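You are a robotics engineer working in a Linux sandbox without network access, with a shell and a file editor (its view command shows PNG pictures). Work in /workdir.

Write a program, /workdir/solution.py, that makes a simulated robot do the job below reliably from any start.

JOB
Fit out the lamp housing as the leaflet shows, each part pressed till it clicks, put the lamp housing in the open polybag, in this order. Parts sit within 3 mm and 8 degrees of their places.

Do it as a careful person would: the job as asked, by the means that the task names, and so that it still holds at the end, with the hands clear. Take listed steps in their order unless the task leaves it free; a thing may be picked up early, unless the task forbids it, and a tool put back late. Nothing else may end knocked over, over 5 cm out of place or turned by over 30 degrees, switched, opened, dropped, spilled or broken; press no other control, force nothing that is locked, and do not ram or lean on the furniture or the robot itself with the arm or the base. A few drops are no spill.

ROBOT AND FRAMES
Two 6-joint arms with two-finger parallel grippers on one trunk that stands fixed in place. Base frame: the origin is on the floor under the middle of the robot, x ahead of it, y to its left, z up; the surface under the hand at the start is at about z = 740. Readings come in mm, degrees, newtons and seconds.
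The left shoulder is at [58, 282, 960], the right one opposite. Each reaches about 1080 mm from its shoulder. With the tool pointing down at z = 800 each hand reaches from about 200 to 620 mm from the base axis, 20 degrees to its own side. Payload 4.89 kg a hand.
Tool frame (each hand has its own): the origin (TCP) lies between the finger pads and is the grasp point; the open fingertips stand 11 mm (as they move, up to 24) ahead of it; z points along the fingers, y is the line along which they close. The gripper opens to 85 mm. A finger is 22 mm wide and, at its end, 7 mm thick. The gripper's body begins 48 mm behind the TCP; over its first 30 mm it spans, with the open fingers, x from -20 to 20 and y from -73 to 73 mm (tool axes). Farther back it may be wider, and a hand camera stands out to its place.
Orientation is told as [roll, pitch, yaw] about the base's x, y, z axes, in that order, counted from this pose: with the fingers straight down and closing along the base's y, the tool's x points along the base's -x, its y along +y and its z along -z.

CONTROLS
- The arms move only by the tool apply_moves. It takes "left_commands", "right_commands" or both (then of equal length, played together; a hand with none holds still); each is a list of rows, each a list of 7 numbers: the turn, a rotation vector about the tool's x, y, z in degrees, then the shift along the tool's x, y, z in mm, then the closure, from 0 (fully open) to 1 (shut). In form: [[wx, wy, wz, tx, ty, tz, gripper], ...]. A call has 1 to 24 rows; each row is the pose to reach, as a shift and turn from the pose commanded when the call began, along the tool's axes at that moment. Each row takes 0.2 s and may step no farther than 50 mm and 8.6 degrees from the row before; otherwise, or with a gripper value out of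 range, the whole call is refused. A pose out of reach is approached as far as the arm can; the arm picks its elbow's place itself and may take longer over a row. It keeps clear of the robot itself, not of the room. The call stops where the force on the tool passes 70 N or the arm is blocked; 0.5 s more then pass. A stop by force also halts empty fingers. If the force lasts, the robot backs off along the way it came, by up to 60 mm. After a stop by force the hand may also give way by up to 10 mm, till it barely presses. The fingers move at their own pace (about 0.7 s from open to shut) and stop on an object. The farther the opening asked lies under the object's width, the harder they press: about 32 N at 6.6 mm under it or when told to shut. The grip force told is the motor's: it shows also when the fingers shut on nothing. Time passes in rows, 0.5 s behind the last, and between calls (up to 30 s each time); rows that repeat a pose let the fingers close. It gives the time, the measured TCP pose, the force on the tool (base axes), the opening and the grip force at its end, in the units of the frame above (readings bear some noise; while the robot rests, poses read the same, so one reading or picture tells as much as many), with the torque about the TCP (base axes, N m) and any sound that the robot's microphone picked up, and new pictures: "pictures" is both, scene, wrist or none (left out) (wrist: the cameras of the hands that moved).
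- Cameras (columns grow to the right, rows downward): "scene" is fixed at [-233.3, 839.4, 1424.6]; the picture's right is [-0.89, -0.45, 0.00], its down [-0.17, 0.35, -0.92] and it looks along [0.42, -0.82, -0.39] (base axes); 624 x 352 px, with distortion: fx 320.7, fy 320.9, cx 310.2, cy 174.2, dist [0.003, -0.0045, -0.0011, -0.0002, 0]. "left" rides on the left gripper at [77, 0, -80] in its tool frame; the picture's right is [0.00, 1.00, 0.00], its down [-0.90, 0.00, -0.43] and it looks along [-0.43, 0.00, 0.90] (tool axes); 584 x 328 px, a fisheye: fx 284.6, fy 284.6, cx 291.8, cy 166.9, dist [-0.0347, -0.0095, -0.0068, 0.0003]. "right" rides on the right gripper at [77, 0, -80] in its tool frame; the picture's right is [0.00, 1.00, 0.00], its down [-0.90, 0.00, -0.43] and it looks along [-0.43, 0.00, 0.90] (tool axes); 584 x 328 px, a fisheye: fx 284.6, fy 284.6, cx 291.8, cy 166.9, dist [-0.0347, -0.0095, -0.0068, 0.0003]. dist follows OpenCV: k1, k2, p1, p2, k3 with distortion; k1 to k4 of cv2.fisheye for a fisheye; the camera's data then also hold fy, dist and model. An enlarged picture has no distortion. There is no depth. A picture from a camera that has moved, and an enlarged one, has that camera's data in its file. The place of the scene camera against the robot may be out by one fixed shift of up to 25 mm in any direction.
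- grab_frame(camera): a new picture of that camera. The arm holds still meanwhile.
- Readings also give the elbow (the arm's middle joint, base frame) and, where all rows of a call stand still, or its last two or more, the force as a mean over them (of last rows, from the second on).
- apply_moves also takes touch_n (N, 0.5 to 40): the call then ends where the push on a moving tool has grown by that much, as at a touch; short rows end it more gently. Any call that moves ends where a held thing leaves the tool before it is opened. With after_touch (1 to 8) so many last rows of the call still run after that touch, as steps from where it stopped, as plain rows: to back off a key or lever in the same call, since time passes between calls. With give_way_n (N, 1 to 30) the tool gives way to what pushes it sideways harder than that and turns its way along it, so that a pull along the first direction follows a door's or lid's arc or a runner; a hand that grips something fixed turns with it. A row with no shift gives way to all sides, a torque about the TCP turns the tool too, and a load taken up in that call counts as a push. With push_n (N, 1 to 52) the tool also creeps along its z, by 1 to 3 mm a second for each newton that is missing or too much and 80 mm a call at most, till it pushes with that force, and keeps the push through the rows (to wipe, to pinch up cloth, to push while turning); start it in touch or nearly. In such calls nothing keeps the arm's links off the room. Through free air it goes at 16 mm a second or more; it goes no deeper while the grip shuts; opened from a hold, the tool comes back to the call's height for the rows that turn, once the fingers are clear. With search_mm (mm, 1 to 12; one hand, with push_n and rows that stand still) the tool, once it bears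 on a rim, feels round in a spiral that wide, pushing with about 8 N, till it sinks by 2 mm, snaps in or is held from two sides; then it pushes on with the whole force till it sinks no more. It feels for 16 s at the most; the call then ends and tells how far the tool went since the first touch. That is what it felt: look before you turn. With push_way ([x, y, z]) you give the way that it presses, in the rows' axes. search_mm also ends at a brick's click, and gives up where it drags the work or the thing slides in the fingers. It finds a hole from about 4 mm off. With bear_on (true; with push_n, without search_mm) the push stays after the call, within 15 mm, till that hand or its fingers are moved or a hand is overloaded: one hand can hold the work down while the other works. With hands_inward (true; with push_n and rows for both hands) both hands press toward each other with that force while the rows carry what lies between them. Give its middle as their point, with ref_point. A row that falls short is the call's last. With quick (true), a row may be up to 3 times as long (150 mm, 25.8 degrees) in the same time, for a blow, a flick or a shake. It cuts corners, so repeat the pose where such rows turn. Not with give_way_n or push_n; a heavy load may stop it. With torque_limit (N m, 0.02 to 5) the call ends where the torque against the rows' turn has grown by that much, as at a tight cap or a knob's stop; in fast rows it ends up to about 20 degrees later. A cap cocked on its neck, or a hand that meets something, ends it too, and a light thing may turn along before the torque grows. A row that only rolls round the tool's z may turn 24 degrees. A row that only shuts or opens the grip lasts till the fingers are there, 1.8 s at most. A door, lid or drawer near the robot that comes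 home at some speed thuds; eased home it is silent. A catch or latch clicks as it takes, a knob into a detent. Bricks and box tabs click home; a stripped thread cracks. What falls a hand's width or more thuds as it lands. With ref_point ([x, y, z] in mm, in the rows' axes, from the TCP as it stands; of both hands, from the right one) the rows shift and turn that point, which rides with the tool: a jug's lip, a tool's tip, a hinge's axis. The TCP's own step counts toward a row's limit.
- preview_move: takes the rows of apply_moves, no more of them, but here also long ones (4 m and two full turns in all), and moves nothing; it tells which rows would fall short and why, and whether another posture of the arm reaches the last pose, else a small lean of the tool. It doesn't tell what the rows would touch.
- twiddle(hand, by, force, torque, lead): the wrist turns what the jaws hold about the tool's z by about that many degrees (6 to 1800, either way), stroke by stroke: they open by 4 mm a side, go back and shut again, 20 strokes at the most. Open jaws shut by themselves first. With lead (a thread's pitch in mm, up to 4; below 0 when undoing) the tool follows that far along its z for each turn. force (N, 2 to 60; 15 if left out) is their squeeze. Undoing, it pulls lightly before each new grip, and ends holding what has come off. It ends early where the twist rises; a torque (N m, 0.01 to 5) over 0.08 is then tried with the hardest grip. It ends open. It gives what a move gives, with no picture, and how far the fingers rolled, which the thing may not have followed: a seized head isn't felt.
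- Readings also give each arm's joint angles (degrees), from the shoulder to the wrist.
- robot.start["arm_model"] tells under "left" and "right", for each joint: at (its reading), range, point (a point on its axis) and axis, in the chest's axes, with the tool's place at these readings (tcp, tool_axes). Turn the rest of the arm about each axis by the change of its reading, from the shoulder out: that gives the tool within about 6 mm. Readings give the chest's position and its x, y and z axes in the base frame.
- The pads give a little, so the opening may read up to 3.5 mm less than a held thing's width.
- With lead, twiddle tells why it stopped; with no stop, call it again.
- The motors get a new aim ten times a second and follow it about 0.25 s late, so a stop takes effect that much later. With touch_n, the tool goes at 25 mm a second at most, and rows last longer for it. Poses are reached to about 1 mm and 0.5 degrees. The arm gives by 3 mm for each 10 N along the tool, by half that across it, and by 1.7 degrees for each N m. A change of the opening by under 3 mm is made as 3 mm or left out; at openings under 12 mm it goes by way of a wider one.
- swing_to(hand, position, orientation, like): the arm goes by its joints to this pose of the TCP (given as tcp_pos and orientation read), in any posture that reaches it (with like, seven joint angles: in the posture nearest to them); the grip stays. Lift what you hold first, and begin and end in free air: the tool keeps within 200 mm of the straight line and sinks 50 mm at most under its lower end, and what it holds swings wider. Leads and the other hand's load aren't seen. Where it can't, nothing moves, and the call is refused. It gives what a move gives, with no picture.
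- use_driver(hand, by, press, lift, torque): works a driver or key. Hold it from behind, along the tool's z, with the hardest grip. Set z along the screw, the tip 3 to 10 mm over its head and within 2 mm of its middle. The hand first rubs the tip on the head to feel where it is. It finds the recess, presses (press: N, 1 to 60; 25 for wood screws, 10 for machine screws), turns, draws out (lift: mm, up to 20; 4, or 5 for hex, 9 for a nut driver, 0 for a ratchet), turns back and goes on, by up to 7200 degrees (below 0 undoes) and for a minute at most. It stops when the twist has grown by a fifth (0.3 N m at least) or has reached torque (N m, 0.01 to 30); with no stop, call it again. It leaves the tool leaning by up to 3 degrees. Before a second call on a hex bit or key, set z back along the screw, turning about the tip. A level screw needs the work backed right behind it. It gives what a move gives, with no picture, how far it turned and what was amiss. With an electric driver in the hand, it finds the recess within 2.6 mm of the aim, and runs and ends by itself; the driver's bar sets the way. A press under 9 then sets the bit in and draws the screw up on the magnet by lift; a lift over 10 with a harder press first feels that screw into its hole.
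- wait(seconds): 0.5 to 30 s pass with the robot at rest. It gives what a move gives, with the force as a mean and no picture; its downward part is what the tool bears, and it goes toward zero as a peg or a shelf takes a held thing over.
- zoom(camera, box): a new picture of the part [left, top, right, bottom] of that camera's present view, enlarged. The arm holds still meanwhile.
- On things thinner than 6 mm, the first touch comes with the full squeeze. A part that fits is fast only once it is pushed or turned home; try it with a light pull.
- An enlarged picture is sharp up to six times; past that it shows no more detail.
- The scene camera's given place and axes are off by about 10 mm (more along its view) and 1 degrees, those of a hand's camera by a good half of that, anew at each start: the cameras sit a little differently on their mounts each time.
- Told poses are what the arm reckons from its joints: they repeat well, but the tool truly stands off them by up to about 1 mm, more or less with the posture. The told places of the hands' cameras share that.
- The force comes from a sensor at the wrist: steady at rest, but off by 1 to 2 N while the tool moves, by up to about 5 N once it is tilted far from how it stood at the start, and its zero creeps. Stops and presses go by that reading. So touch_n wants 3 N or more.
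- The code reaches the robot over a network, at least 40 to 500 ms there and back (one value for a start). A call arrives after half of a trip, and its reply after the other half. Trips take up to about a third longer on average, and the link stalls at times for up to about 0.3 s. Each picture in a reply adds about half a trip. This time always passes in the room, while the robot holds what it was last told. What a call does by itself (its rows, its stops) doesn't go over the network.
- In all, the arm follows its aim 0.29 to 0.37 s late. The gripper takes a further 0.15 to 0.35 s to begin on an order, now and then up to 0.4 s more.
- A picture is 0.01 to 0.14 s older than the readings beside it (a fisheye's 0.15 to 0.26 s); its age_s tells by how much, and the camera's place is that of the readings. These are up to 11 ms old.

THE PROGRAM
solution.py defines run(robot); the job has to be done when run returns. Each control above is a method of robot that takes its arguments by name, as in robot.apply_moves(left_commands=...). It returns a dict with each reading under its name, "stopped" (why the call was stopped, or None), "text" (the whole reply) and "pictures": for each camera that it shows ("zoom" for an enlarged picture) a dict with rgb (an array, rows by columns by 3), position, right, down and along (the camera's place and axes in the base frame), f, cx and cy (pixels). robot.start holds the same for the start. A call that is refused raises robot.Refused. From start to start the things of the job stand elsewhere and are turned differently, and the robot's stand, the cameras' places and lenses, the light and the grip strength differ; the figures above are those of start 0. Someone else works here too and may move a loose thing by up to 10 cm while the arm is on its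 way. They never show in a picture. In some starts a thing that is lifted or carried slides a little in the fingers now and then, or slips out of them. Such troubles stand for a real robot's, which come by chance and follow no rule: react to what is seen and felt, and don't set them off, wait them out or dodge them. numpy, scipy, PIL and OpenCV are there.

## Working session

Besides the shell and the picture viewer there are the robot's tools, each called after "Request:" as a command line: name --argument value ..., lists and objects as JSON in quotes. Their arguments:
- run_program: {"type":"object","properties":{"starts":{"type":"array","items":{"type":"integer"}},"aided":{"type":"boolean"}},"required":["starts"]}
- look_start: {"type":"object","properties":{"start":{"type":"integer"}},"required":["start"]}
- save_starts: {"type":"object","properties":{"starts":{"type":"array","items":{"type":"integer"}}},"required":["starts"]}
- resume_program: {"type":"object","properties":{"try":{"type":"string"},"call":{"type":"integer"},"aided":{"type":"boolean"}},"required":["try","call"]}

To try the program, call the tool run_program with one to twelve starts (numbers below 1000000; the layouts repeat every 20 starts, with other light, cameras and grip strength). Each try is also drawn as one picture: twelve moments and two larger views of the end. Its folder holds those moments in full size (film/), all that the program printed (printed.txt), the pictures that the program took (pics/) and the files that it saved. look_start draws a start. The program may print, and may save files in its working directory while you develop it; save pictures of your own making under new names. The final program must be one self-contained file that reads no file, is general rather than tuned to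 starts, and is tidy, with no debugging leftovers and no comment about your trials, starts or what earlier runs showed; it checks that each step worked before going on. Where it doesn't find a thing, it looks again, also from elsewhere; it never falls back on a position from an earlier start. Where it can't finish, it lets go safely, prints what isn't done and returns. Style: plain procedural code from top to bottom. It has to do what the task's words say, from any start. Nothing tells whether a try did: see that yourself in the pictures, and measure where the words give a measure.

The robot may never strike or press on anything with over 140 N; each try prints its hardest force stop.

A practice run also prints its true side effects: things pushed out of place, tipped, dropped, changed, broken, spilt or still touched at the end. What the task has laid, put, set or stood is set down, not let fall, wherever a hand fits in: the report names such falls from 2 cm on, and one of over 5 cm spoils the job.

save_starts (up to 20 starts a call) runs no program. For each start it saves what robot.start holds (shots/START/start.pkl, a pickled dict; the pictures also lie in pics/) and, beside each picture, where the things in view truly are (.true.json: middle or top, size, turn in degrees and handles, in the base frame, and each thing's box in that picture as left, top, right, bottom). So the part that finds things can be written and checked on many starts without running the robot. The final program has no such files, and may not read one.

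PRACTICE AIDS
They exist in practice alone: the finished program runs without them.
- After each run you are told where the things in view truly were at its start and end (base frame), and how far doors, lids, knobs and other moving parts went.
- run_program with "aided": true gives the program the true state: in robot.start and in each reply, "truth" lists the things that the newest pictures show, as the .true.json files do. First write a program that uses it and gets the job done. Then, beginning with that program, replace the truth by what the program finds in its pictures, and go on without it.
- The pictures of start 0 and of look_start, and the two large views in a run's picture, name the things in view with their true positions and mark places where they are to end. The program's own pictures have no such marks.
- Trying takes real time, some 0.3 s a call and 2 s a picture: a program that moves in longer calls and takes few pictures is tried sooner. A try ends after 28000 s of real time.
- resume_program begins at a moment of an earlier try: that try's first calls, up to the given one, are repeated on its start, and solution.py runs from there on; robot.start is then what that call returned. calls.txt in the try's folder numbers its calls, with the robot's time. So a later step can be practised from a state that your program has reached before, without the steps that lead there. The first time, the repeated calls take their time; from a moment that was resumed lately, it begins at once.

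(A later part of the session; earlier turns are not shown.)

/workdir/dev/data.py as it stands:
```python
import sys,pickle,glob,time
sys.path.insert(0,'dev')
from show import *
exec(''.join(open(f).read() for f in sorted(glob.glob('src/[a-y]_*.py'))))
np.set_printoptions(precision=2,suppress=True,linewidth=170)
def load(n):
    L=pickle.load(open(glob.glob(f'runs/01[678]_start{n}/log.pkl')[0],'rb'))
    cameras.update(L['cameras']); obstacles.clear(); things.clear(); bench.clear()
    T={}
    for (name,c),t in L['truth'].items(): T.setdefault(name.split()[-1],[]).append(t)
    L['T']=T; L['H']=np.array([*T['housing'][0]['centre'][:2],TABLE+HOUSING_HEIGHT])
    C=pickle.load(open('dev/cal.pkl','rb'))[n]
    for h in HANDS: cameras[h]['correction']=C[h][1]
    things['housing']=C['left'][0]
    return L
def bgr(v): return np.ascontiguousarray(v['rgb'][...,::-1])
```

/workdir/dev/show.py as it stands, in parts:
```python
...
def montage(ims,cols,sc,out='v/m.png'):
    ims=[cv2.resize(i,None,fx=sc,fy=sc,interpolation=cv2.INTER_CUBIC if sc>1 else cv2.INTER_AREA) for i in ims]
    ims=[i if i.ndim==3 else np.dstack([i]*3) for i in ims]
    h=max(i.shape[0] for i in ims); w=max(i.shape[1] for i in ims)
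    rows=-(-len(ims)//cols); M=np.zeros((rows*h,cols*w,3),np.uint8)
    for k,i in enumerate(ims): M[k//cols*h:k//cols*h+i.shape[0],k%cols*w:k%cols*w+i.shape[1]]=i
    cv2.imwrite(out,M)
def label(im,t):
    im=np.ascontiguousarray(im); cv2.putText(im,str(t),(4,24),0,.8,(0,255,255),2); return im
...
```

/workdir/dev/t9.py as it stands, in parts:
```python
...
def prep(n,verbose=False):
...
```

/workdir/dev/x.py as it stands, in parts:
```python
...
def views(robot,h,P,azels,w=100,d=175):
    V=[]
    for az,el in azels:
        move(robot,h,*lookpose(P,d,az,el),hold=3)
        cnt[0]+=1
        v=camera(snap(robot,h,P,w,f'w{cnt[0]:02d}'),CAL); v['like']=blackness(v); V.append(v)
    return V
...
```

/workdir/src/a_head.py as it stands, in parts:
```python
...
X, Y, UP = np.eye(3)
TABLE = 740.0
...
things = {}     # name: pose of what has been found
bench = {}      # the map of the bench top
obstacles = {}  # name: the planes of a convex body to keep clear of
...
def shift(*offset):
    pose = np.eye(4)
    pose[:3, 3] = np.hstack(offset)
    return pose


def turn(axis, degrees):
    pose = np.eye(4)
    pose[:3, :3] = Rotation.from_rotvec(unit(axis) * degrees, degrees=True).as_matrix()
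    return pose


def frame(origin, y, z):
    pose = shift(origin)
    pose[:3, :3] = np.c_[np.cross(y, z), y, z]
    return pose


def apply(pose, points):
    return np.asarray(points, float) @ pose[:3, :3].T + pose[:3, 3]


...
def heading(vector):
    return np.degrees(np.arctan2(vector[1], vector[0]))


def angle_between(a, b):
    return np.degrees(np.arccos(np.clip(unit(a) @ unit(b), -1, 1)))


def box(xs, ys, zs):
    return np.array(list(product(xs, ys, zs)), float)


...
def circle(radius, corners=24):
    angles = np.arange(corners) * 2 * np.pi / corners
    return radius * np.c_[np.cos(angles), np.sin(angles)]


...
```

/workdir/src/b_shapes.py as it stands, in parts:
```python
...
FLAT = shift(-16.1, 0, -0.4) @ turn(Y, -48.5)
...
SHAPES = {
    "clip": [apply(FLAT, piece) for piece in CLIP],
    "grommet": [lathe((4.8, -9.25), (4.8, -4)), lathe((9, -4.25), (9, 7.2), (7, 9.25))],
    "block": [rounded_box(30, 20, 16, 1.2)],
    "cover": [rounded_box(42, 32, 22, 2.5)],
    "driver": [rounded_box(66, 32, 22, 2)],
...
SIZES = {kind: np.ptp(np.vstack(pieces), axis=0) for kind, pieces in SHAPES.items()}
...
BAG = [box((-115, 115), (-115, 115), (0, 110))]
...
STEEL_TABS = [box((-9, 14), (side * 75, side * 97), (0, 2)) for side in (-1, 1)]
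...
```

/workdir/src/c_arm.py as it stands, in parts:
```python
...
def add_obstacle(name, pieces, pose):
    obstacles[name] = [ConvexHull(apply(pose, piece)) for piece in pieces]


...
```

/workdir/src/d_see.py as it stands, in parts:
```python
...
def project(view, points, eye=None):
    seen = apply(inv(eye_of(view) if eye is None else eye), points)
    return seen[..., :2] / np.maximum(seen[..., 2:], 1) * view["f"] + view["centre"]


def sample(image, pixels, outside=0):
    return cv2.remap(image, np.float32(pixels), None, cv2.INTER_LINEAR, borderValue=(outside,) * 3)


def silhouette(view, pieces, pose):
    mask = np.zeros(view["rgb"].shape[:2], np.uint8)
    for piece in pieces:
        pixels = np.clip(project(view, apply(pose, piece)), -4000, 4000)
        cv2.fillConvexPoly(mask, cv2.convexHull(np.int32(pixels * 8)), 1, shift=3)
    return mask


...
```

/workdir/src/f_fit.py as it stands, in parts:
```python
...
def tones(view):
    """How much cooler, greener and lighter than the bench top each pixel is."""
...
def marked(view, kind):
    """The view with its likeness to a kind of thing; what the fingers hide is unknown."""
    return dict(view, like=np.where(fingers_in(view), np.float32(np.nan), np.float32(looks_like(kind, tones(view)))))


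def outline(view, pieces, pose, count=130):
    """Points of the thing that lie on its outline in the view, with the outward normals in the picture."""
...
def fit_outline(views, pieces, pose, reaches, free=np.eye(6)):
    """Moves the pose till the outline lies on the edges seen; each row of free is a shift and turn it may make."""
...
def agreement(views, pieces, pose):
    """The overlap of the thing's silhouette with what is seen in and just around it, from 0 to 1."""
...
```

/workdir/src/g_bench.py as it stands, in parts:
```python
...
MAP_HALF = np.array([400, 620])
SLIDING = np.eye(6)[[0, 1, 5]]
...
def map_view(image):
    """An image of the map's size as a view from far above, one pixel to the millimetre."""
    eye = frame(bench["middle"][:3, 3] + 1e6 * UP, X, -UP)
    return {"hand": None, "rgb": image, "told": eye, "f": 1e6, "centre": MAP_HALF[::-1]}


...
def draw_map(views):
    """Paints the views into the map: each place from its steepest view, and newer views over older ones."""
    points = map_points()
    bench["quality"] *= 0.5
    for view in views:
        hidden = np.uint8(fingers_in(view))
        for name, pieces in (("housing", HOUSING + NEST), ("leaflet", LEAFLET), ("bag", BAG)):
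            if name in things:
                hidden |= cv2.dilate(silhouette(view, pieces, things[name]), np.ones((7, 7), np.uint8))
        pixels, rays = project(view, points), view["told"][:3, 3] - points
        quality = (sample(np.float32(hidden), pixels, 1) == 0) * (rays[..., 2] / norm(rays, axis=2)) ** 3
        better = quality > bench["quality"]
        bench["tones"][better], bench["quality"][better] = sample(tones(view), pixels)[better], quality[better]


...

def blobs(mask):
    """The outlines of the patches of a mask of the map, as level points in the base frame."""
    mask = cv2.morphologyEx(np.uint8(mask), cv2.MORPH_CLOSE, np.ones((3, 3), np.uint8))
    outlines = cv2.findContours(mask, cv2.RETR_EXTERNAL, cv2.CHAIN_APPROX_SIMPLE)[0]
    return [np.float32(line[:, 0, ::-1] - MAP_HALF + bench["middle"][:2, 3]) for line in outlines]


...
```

View /workdir/v/m.png

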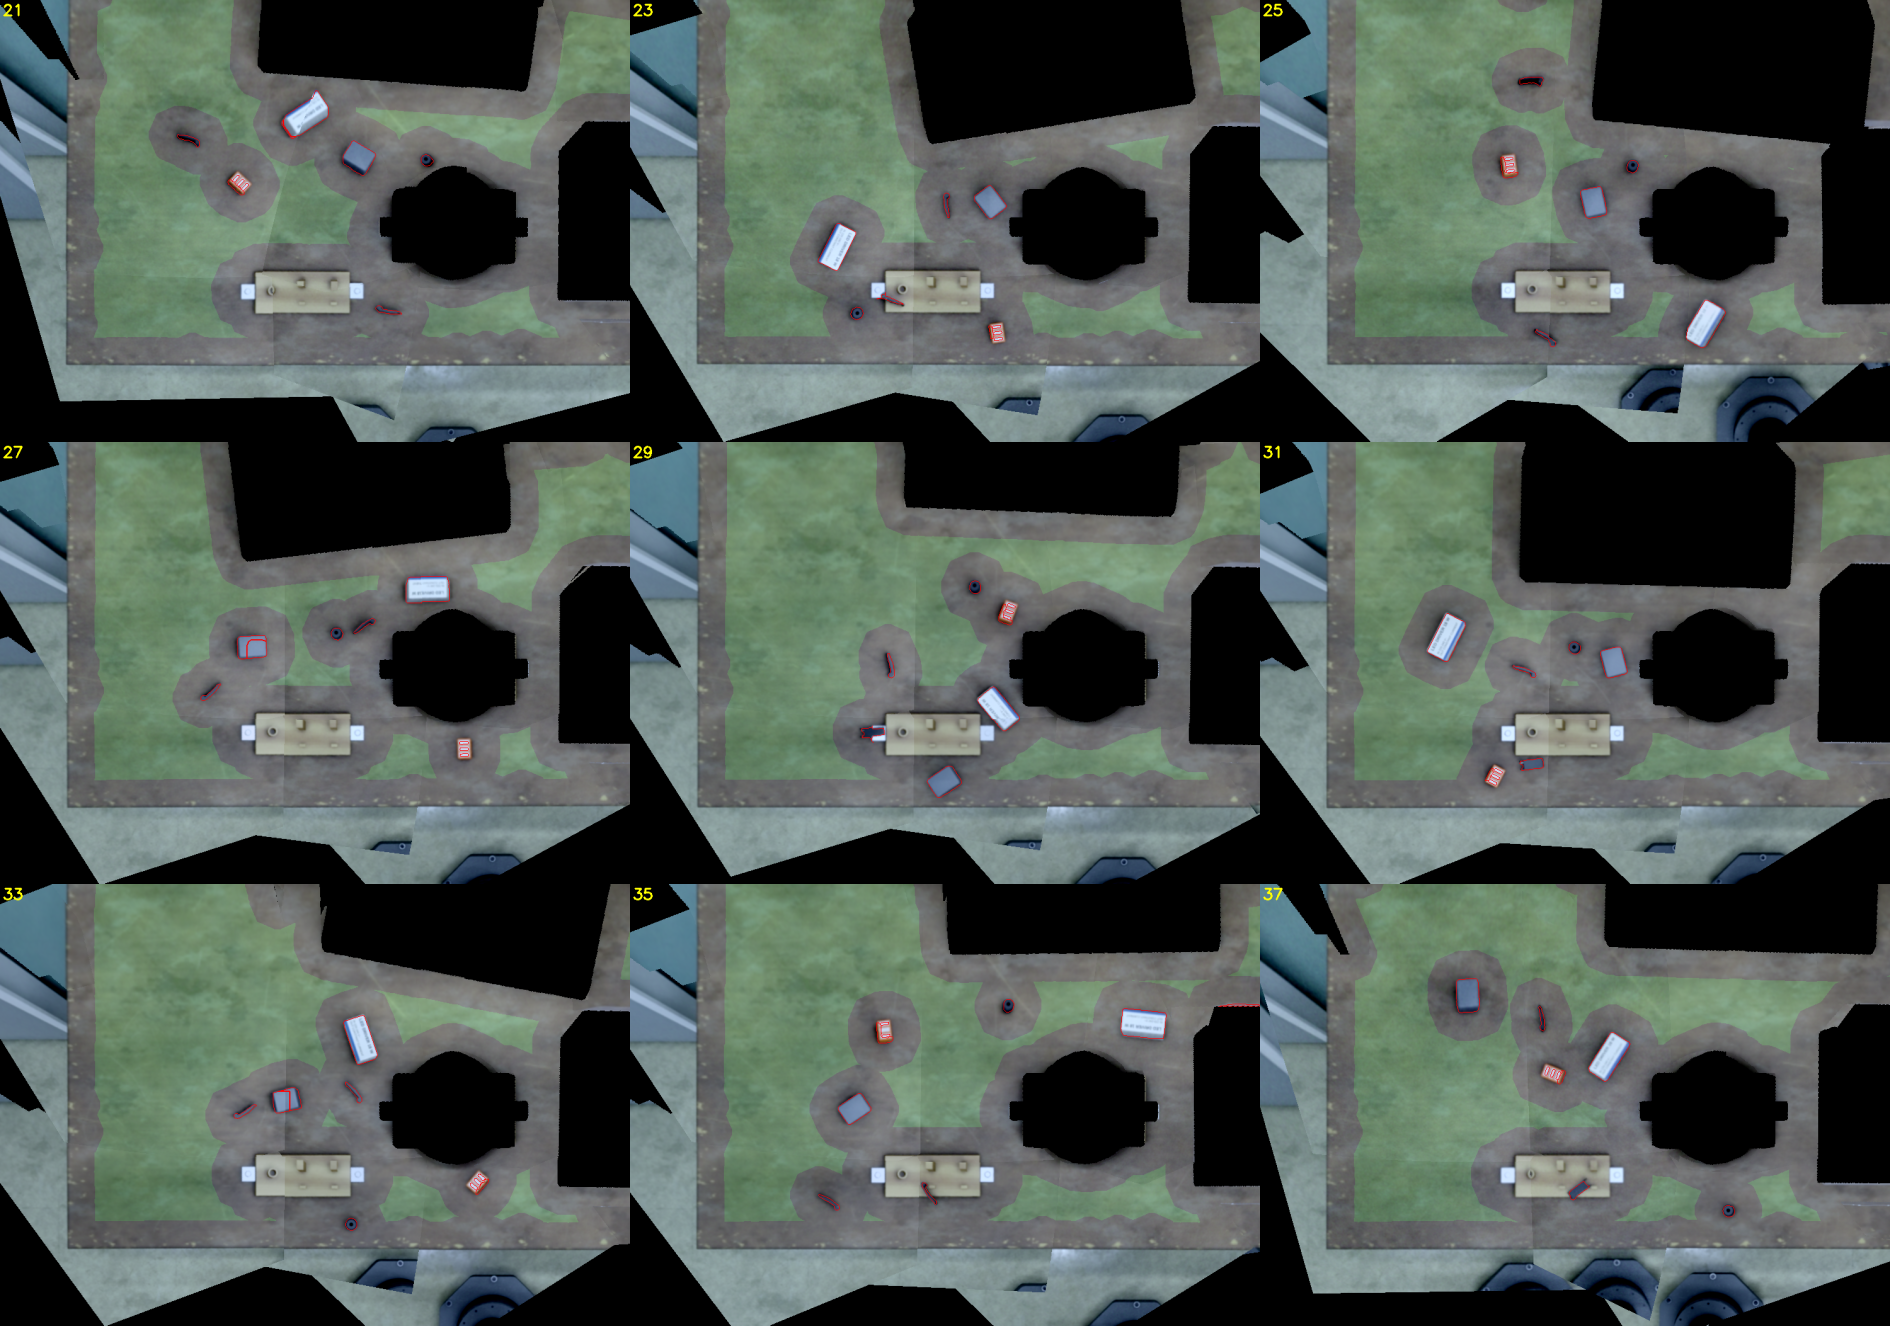

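```bash
cd /workdir && python3 - <<'E'
s=open('src/g_bench.py').read()
s=s[:s.index('def blobs(mask)')]
s=s.replace('''("bag", BAG)):''','''("bag", [1.1 * BAG[0]])):''')
s+='''def grown(mask, size):
    return cv2.dilate(np.uint8(mask), np.ones((size, size), np.uint8)) > 0


def shrunk(mask, size):
    return ~grown(~mask, size)


def misfits(sides, colours):
    """For each kind of part, how much a patch with these sides and colours differs from it."""
    orange, light = np.mean(colours[:, 0] < -0.45), np.median(colours[:, 2])
    result = {}
    for kind, usual_light in (("clip", -0.4), ("grommet", -0.6), ("block", 0.4), ("cover", 0), ("driver", 0.8)):
        faces = [np.sort(np.delete(SIZES[kind], axis)) for axis in range(3)]
        shape = min(norm(np.log(np.sort(sides) + 4) - np.log(face + 7)) for face in faces if face[1] > 15)
        result[kind] = shape + 0.5 * abs(light - usual_light) + ((orange > 0.1) != (kind == "block"))
    return result


def read_map():
    """Lists the loose parts that the map shows, takes them as obstacles, and notes where the bench is bare."""
    colours, known = bench["tones"], bench["quality"] > 0
    cool, green, light = colours.transpose(2, 0, 1)
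    wood = shrunk(known & (abs(cool) < 0.12) & (cv2.blur(green, (5, 5)) < 0.035), 7)
    _, labels, stats, _ = cv2.connectedComponentsWithStats(np.uint8(wood))
    bare = np.uint8(np.isin(labels, 1 + np.flatnonzero(stats[1:, cv2.CC_STAT_AREA] > 20000)))
    bench["space"] = cv2.distanceTransform(bare, cv2.DIST_L2, 3)
    top = cv2.fillConvexPoly(0 * bare, cv2.convexHull(cv2.findNonZero(bare)), 1) > 0
    tabs = grown(silhouette(map_view(bare), STEEL_TABS, things["rack"]), 11)
    loose = np.where(tabs, grown(shrunk(light < -0.15, 3), 3), True) & ((cool > 0.14) | (cool < -0.45)) & top & known
    outlines = cv2.findContours(np.uint8(shrunk(grown(loose, 4), 4)), cv2.RETR_EXTERNAL, cv2.CHAIN_APPROX_SIMPLE)[0]
    for name in [name for name in obstacles if name.startswith("part")]:
        del obstacles[name]
    bench["parts"] = []
    for line in outlines:
        ground = np.float32(line[:, 0, ::-1] - MAP_HALF + bench["middle"][:2, 3])
        middle, sides, _ = cv2.minAreaRect(ground)
        if cv2.contourArea(line) > 45 and min(sides) > 3 and max(sides) < 130:
            inside = cv2.drawContours(0 * bare, [line], 0, 1, -1) > 0
            on_rack = (abs(apply(inv(things["rack"]), [*middle, TABLE])[:2]) < (34, 77)).all()
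            floor = TABLE + 8 * on_rack
            part = {"name": f"part {len(bench['parts'])}", "middle": np.array([*middle, floor + 7]), "floor": floor,
                    "line": line, "misfits": misfits(sides, colours[inside])}
            height = 23 if cv2.contourArea(line) > 900 else 18
            add_obstacle(part["name"], [np.array([(x, y, z) for x, y in ground for z in (TABLE, floor + height)])], np.eye(4))
            bench["parts"].append(part)


def wipe_from_map(part):
    patch = grown(cv2.drawContours(np.zeros_like(bench["quality"], np.uint8), [part["line"]], 0, 1, -1), 9)
    bench["tones"][patch] = 0
    read_map()


'''
open('src/g_bench.py','w').write(s)
E
cat > src/h_parts.py <<'E'
# ---------------------------------------------------------------- the exact pose of a loose part

def top_of(pose):
    """The axis of a part that points up most nearly, in its own frame."""
    axis = np.argmax(abs(pose[2, :3]))
    return np.sign(pose[2, axis]) * np.eye(3)[axis]


def levelled(pose):
    """The pose, turned by the least that stands the part square on one of its sides."""
    top = pose[:3, :3] @ top_of(pose)
    upright = turn(np.cross(top, UP) + 1e-12, angle_between(top, UP))
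    return shift(pose[:3, 3]) @ upright @ shift(-pose[:3, 3]) @ pose


def set_on(floor, kind, pose):
    return shift(0, 0, floor - apply(pose, np.vstack(SHAPES[kind]))[:, 2].min()) @ pose


def ways_to_lie(kind, tumbled):
    if kind == "clip":
        rests, swings = [turn(X, roll) for roll in (90, 270, 0, 180)], range(0, 360, 30)
    elif kind == "grommet":
        rests, swings = ([turn(X, 90), turn(X, 180)], range(0, 360, 45)) if tumbled else ([np.eye(4)], [0])
    else:
        rests, swings = [turn(X, 90), turn(Y, 90)] if tumbled else [np.eye(4)], range(0, 180, 30)
    return [turn(UP, swing) @ rest for rest in rests for swing in swings]


def colour_at(views, points):
    """The mean tones at the points, from the first view, which is the steepest."""
    return sample(tones(views[0]), [project(views[0], points)])[0].mean(0)


def right_way_round(kind, views, pose):
    """Tells apart the poses of a box that have one outline, by what its faces show."""
    if kind != "driver":
        return pose
    stripe = box(np.linspace(-25, 25, 11), (-13.5,), (11,))
    return max((pose, pose @ turn(UP, 180)), key=lambda guess: colour_at(views, apply(guess, stripe))[0])


def find_pose(kind, views, part):
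    """The pose of the part that best explains the views, and how well it does."""
    pieces, best = SHAPES[kind], (0, None)
    for tumbled in (False, True):
        guesses = [set_on(part["floor"], kind, shift(part["middle"]) @ lie) for lie in ways_to_lie(kind, tumbled)]
        free = np.eye(6) if kind == "clip" else np.eye(6)[[0, 1, 2, 5]]
        guesses = [fit_outline(views, pieces, guess, (7, 6, 5, 4, 2), free) for guess in guesses]
        guesses.sort(key=lambda guess: -agreement(views, pieces, guess))
        for guess in guesses[:6]:
            pose = fit_outline(views, pieces, guess, (3, 2, 2, 1, 1, 0.7, 0.7))
            best = max(best, (agreement(views, pieces, pose), pose), key=lambda pair: pair[0])
        if kind == "clip" or best[0] > 0.9:
            break
    score, pose = best
    if score > 0.5:
        resting = set_on(part["floor"], kind, levelled(pose))
        if angle_between(pose[2, :3], top_of(pose)) < 4 and abs(resting[2, 3] - pose[2, 3]) < 1.5:
            pose = fit_outline(views, pieces, resting, (1, 0.7, 0.7), SLIDING)
        pose = right_way_round(kind, views, pose)
    return score, pose


E
cat > dev/t11.py <<'E'
exec(open('dev/t9.py').read().split("if __name__")[0])
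def overlay(v,pieces,pose):
    im=(255*(bgr(v)/255)**.7).astype(np.uint8)
    for u,w in project(v,outline(v,pieces,pose,200)[0]): cv2.circle(im,(int(round(u)),int(round(w))),1,(0,255,0),-1)
    return im
if __name__=='__main__':
  ims=[]; out={}
  for n in range(20,40):
    L=prep(n); read_map(); V=L['views']; print(n,len(bench['parts'])); found=[]
    for p in bench['parts']:
        k=min(p['misfits'],key=p['misfits'].get); m=sorted(p['misfits'].values())
        d,kk,t=min([(norm(np.array(t['centre'][:2])-p['middle'][:2]),kk,t) for kk in SHAPES for t in L['T'].get(kk,[])],key=lambda a:a[0])
        if kk!=k or d>8 or m[1]-m[0]<.2: print('   odd',k,p['middle'],{a:round(float(b),2) for a,b in p['misfits'].items()},'truth %.1f %s'%(d,kk))
        if d>15: continue
        names=[f'{kk}{i}_{j}' for i,tt in enumerate(L['truth'].values()) if tt is t for j in (0,1)]
        if names[0] not in V: continue
        vs=[marked(V[a],kk) for a in names]; t0=time.time()
        s,P=find_pose(kk,vs,p)
        if P is None: print('   none',kk); continue
        Q=P@FLAT@shift(10,0,-12.5) if kk=='clip' else P
        print('   %-8s %.2f'%(kk,s),Q[:3,3]-t['centre'],'yaw %.1f'%((heading(Q[:3,0])-t['yaw']+180)%360-180),'tilt %.1f'%(angle_between(Q[:3,2],UP)-t['tilt']),'%.1fs'%(time.time()-t0))
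        if s<(.8 if kk=='clip' else .92): ims+=[label(overlay(v,SHAPES[kk],P),n) for v in vs]
        found.append((kk,P,p['name']))
    out[n]=dict(found=found,things=dict(things),bench=dict(bench),obstacles=dict(obstacles),cameras=pickle.loads(pickle.dumps(cameras)))
  pickle.dump(out,open('dev/state.pkl','wb'))
  montage(ims[:24],6,.54)
E
python3 dev/t11.py
```

```text
20 6
   grommet  0.95 [-0.66 -0.09  0.21] yaw -0.1 tilt 6.3 0.0s
   driver   0.99 [-0.93 -0.36  0.  ] yaw 0.6 tilt 0.0 0.1s
   cover    0.98 [-0.42 -0.41  0.  ] yaw 0.4 tilt 0.0 0.1s
   odd cover [634.16 333.9  747.  ] {'clip': 0.29, 'grommet': 0.72, 'block': 1.49, 'cover': 0.29, 'driver': 0.69} truth 2.8 clip
   clip     0.89 [-0.73 -0.69 -0.25] yaw 2.2 tilt 0.4 0.9s
   clip     0.90 [-0.75 -0.42 -0.1 ] yaw 0.3 tilt 0.0 1.0s
   block    0.81 [-0.93 -0.61  0.  ] yaw 0.6 tilt 0.0 0.4s
21 6
   driver   0.99 [-0.29 -0.11  0.  ] yaw -0.4 tilt 0.0 0.1s
   clip     0.94 [ 0.49  0.49 -0.1 ] yaw 0.0 tilt 0.0 0.9s
   grommet  0.94 [ 1.28  0.55 -0.18] yaw -50.7 tilt 4.9 0.0s
   cover    0.98 [-0.13  0.32  0.98] yaw 179.2 tilt 4.1 0.2s
   block    0.91 [0.54 0.73 0.  ] yaw -0.9 tilt 0.0 0.2s
   clip     0.94 [-0.31  0.12 -0.1 ] yaw -0.1 tilt -0.0 1.2s
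22 6
   grommet  0.95 [ 0.19 -0.03  0.32] yaw -150.9 tilt 5.5 0.0s
   driver   0.99 [-0.64 -0.36  0.  ] yaw -0.2 tilt 0.0 0.2s
   clip     0.92 [-0.08 -0.61 -0.1 ] yaw 0.1 tilt -0.0 1.0s
   cover    0.98 [-0.25 -0.31  0.  ] yaw 0.2 tilt 0.0 0.1s
   block    0.88 [-0.91  0.12  0.  ] yaw -179.7 tilt 0.0 0.3s
   clip     0.91 [-0.15 -0.81 -0.1 ] yaw -0.1 tilt -0.0 0.9s
23 6
   clip     0.91 [-0.2   0.26 -0.1 ] yaw -0.6 tilt -0.0 0.9s
   cover    0.98 [ 0.83 -0.55  0.  ] yaw -0.4 tilt 0.0 0.2s
   driver   0.99 [ 0.17 -0.09  0.  ] yaw 0.4 tilt 0.0 0.2s
   clip     0.73 [-0.06 -0.36 -0.1 ] yaw -0.1 tilt -0.0 1.0s
   grommet  0.96 [1.01 0.43 0.25] yaw 38.8 tilt 0.0 0.0s
   block    0.88 [-0.33 -0.28  0.  ] yaw -179.3 tilt 0.0 0.4s
24 6
   grommet  0.94 [0.2  0.52 0.25] yaw 18.0 tilt 0.0 0.0s
   cover    0.98 [-0.16 -0.39  0.  ] yaw -179.5 tilt 0.0 0.1s
   clip     0.93 [ 0.33  0.86 -0.1 ] yaw -0.3 tilt 0.0 0.9s
   driver   0.99 [-0.1   0.05  0.  ] yaw -0.1 tilt 0.0 0.1s
   clip     0.53 [-1.04  2.12 -0.68] yaw 0.7 tilt -9.4 0.9s
   block    0.89 [-0.48 -0.16  0.  ] yaw 179.9 tilt 0.0 0.3s
25 6
   clip     0.95 [ 0.81  0.59 -0.1 ] yaw -0.1 tilt 0.0 0.9s
   grommet  0.94 [ 0.15 -0.22  0.37] yaw -73.7 tilt 6.7 0.0s
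   block    0.90 [ 0.02 -0.17  0.  ] yaw -0.2 tilt 0.0 0.1s
   cover    0.97 [ 0.36 -0.18  0.  ] yaw -179.0 tilt 0.0 0.1s
   clip     0.92 [ 0.46  0.34 -0.1 ] yaw -0.4 tilt 0.0 0.9s
   driver   0.99 [ 0.08 -0.56  0.  ] yaw -0.3 tilt 0.0 0.1s
26 6
   clip     0.81 [ 1.04  0.   -0.1 ] yaw -0.3 tilt 0.0 1.0s
   clip     0.93 [ 1.04 -0.59 -0.1 ] yaw -0.4 tilt -0.0 0.9s
   block    0.85 [-0.09  0.08  0.  ] yaw -0.3 tilt 0.0 0.3s
   cover    0.98 [0.31 0.48 0.  ] yaw 0.4 tilt 0.0 0.1s
   driver   0.99 [-0.13 -0.35  0.  ] yaw 0.6 tilt 0.0 0.1s
   grommet  0.95 [0.16 0.4  0.25] yaw 98.1 tilt 0.0 0.0s
27 6
   driver   0.99 [-0.41  0.41  0.  ] yaw 0.2 tilt 0.0 0.1s
   clip     0.93 [-0.33  0.5  -0.1 ] yaw 0.5 tilt 0.0 0.9s
   grommet  0.95 [-0.14  0.19  0.69] yaw -2.2 tilt 4.9 0.0s
   cover    0.98 [0.19 0.35 0.  ] yaw 0.0 tilt 0.0 0.1s
   clip     0.91 [ 0.32  0.19 -0.1 ] yaw 0.4 tilt -0.0 0.9s
   odd driver [584.33  32.53 747.  ] {'clip': 0.93, 'grommet': 0.95, 'block': 1.3, 'cover': 0.67, 'driver': 0.3} truth 1.5 block
   block    0.89 [-0.44  0.3   0.  ] yaw 0.8 tilt 0.0 0.4s
28 6
   cover    0.98 [-0.44 -0.5   0.  ] yaw 0.3 tilt 0.0 0.1s
   block    0.91 [-1.23  0.35  0.  ] yaw -0.0 tilt 0.0 0.2s
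   clip     0.94 [-0.79  0.68 -0.1 ] yaw 0.4 tilt 0.0 1.1s
   grommet  0.95 [-0.39 -0.07  0.37] yaw -27.6 tilt 4.5 0.0s
   clip     0.90 [-1.23  0.29 -0.1 ] yaw 0.5 tilt -0.0 1.0s
   driver   0.99 [-1.07 -0.16  0.  ] yaw -0.0 tilt 0.0 0.2s
29 6
   grommet  0.96 [ 0.11 -0.09  0.25] yaw 176.8 tilt 0.0 0.0s
   block    0.89 [-0.24  0.07  0.  ] yaw -0.2 tilt 0.0 0.3s
   clip     0.91 [ 0.44  0.28 -0.1 ] yaw 0.3 tilt -0.0 1.0s
   driver   0.98 [-0.28  0.38  0.  ] yaw 0.6 tilt 0.0 0.1s
   odd cover [611.35 387.43 747.  ] {'clip': 0.33, 'grommet': 0.5, 'block': 1.49, 'cover': 0.31, 'driver': 0.71} truth 1.7 clip
   clip     0.85 [ 1.16 -1.51 -2.05] yaw 3.3 tilt -5.5 1.4s
   cover    0.98 [-0.65  0.46  0.  ] yaw -179.4 tilt 0.0 0.2s
30 6
   clip     0.91 [-0.64 -0.44 -0.1 ] yaw -0.5 tilt -0.0 1.0s
   grommet  0.95 [ 0.05 -0.73  0.73] yaw -27.2 tilt 4.9 0.0s
   cover    0.97 [ 0.55 -0.21  0.  ] yaw 179.5 tilt 0.0 0.2s
   block    0.92 [-0.12 -0.44  0.  ] yaw -179.8 tilt 0.0 0.2s
   odd clip [578.79 311.05 755.  ] {'clip': 0.26, 'grommet': 0.96, 'block': 1.68, 'cover': 0.42, 'driver': 0.94} truth 7.9 clip
   clip     0.92 [0.67 0.31 1.  ] yaw -0.7 tilt -0.3 1.0s
   driver   0.98 [0.23 0.01 0.  ] yaw 0.1 tilt 0.0 0.1s
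31 6
   grommet  0.95 [0.12 0.24 0.63] yaw -125.0 tilt 4.2 0.0s
   driver   0.99 [-0.44  1.07  0.  ] yaw -0.0 tilt 0.0 0.2s
   clip     0.93 [ 0.1   1.62 -0.1 ] yaw -0.1 tilt 0.0 1.0s
   cover    0.97 [0.49 0.7  0.  ] yaw -179.4 tilt 0.0 0.2s
   odd clip [562.95 390.98 747.  ] {'clip': 0.25, 'grommet': 0.76, 'block': 1.42, 'cover': 0.41, 'driver': 0.81} truth 2.0 clip
   clip     0.94 [-0.4   0.17  0.21] yaw -0.1 tilt 0.5 1.0s
   block    0.91 [-0.59  0.05  0.  ] yaw 0.4 tilt 0.0 0.1s
32 6
   clip     0.91 [ 0.31 -1.22 -0.1 ] yaw -0.8 tilt 0.0 0.9s
   block    0.91 [-0.47 -0.19  0.  ] yaw -0.6 tilt 0.0 0.1s
   cover    0.98 [ 0.12 -0.99  0.  ] yaw -179.9 tilt 0.0 0.1s
   grommet  0.95 [ 0.52 -1.18  0.35] yaw -139.8 tilt 4.6 0.0s
   driver   0.99 [ 0.4  -1.57  0.  ] yaw -0.7 tilt 0.0 0.1s
   clip     0.92 [-0.35 -1.29 -0.1 ] yaw -0.4 tilt -0.0 0.9s
33 6
   driver   0.99 [-0.14 -0.02  0.  ] yaw -0.1 tilt 0.0 0.1s
   clip     0.92 [ 0.17  0.09 -0.1 ] yaw 0.5 tilt 0.0 0.9s
   cover    0.98 [ 0.35 -0.39  0.  ] yaw 0.5 tilt 0.0 0.1s
   clip     0.92 [ 0.17 -0.84 -0.1 ] yaw -0.4 tilt -0.0 0.9s
   odd driver [497.33  13.32 747.  ] {'clip': 0.93, 'grommet': 0.91, 'block': 1.3, 'cover': 0.64, 'driver': 0.32} truth 1.7 block
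   block    0.32 [-0.61 -2.56 -5.31] yaw 1.2 tilt 93.8 0.3s
   grommet  0.95 [-0.54 -0.03  0.25] yaw 68.8 tilt 0.0 0.0s
34 6
   grommet  0.97 [ 5.38 -1.52 -3.82] yaw -7.3 tilt 2.9 0.0s
   clip     0.86 [ 1.07 -0.57 -0.1 ] yaw -0.5 tilt -0.0 1.0s
   driver   0.99 [-0.41 -0.2   0.  ] yaw -0.4 tilt 0.0 0.1s
   cover    0.98 [ 0.55 -0.17  0.  ] yaw -0.6 tilt 0.0 0.2s
   block    0.80 [-0.05 -0.2   0.  ] yaw -0.7 tilt 0.0 0.3s
   odd cover [540.35 239.05 747.  ] {'clip': 0.6, 'grommet': 0.82, 'block': 1.59, 'cover': 0.28, 'driver': 0.7} truth 4.3 clip
   clip     0.93 [ 0.3  -0.52 -1.37] yaw -2.9 tilt 0.8 0.9s
35 6
   grommet  0.96 [ 1.01  1.38 -0.12] yaw -178.3 tilt 13.3 0.0s
   driver   0.99 [0.79 1.64 0.  ] yaw 0.1 tilt 0.0 0.2s
   block    0.90 [-0.32  1.71  0.  ] yaw -0.4 tilt 0.0 0.2s
   cover    0.98 [-0.43  1.79  0.  ] yaw 0.5 tilt 0.0 0.2s
   clip     0.63 [-1.51  1.49  0.09] yaw 0.8 tilt -8.0 1.1s
   clip     0.92 [ 0.3   1.11 -0.1 ] yaw 0.3 tilt -0.0 0.9s
36 6
   cover    0.97 [ 0.09 -0.18  0.  ] yaw 0.1 tilt 0.0 0.2s
   clip     0.92 [-0.08 -0.54 -0.1 ] yaw -0.2 tilt -0.0 1.0s
   driver   0.99 [ 0.07 -0.22  0.  ] yaw -0.7 tilt 0.0 0.2s
   grommet  0.95 [0.56 0.07 0.52] yaw 124.8 tilt 5.2 0.0s
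   clip     0.92 [ 1.14  0.1  -0.1 ] yaw -1.0 tilt 0.0 1.0s
   block    0.88 [-0.1  -0.17  0.25] yaw 178.3 tilt 4.6 0.5s
37 6
   cover    0.98 [-0.28  0.35  0.  ] yaw 179.9 tilt 0.0 0.1s
   clip     0.88 [ 0.49  0.   -0.1 ] yaw 0.1 tilt 0.0 1.0s
   driver   0.99 [-0.13 -0.39  0.  ] yaw -0.2 tilt 0.0 0.2s
   block    0.89 [ 0.18 -0.41  0.  ] yaw -179.9 tilt 0.0 0.4s
   clip     0.87 [-0.44  0.34 -0.35] yaw 6.2 tilt -0.2 1.1s
   grommet  0.95 [ 0.69 -0.19  0.03] yaw -61.5 tilt 5.0 0.0s
38 7
   clip     0.89 [ 1.62 -0.1  -0.1 ] yaw -0.0 tilt 0.0 1.0s
   odd driver [702.81 317.41 747.  ] {'clip': 0.98, 'grommet': 0.99, 'block': 1.36, 'cover': 0.75, 'driver': 0.35} truth 1.4 block
   block    0.90 [ 0.93 -0.26  0.  ] yaw -180.0 tilt 0.0 0.1s
   odd cover [656.49  68.15 747.  ] {'clip': 0.41, 'grommet': 0.72, 'block': 1.3, 'cover': 0.34, 'driver': 0.74} truth 63.3 driver
   driver   0.98 [1.02 0.33 0.  ] yaw -0.3 tilt 0.0 0.1s
   grommet  0.94 [ 0.68 -0.69  0.23] yaw -19.6 tilt 6.7 0.0s
   odd cover [543.85 287.78 747.  ] {'clip': 0.61, 'grommet': 0.69, 'block': 1.55, 'cover': 0.28, 'driver': 0.68} truth 2.1 clip
   clip     0.92 [ 0.73 -0.65 -0.54] yaw -1.3 tilt 0.1 1.0s
   cover    0.97 [ 0.03 -0.41  0.  ] yaw 179.8 tilt 0.0 0.1s
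39 6
   block    0.92 [-0.32 -0.77  0.  ] yaw -179.7 tilt 0.0 0.3s
   driver   0.99 [ 0.47 -1.01  0.  ] yaw 0.1 tilt 0.0 0.5s
   grommet  0.95 [-0.03 -1.58  0.67] yaw -174.5 tilt 5.8 0.0s
   clip     0.89 [-0.64 -0.79 -0.1 ] yaw 0.3 tilt -0.0 1.0s
   cover    0.98 [-0.17 -1.13  0.  ] yaw -179.8 tilt 0.0 0.1s
   clip     0.84 [ 1.25 -0.5  -0.1 ] yaw -0.3 tilt -0.0 0.9s
```

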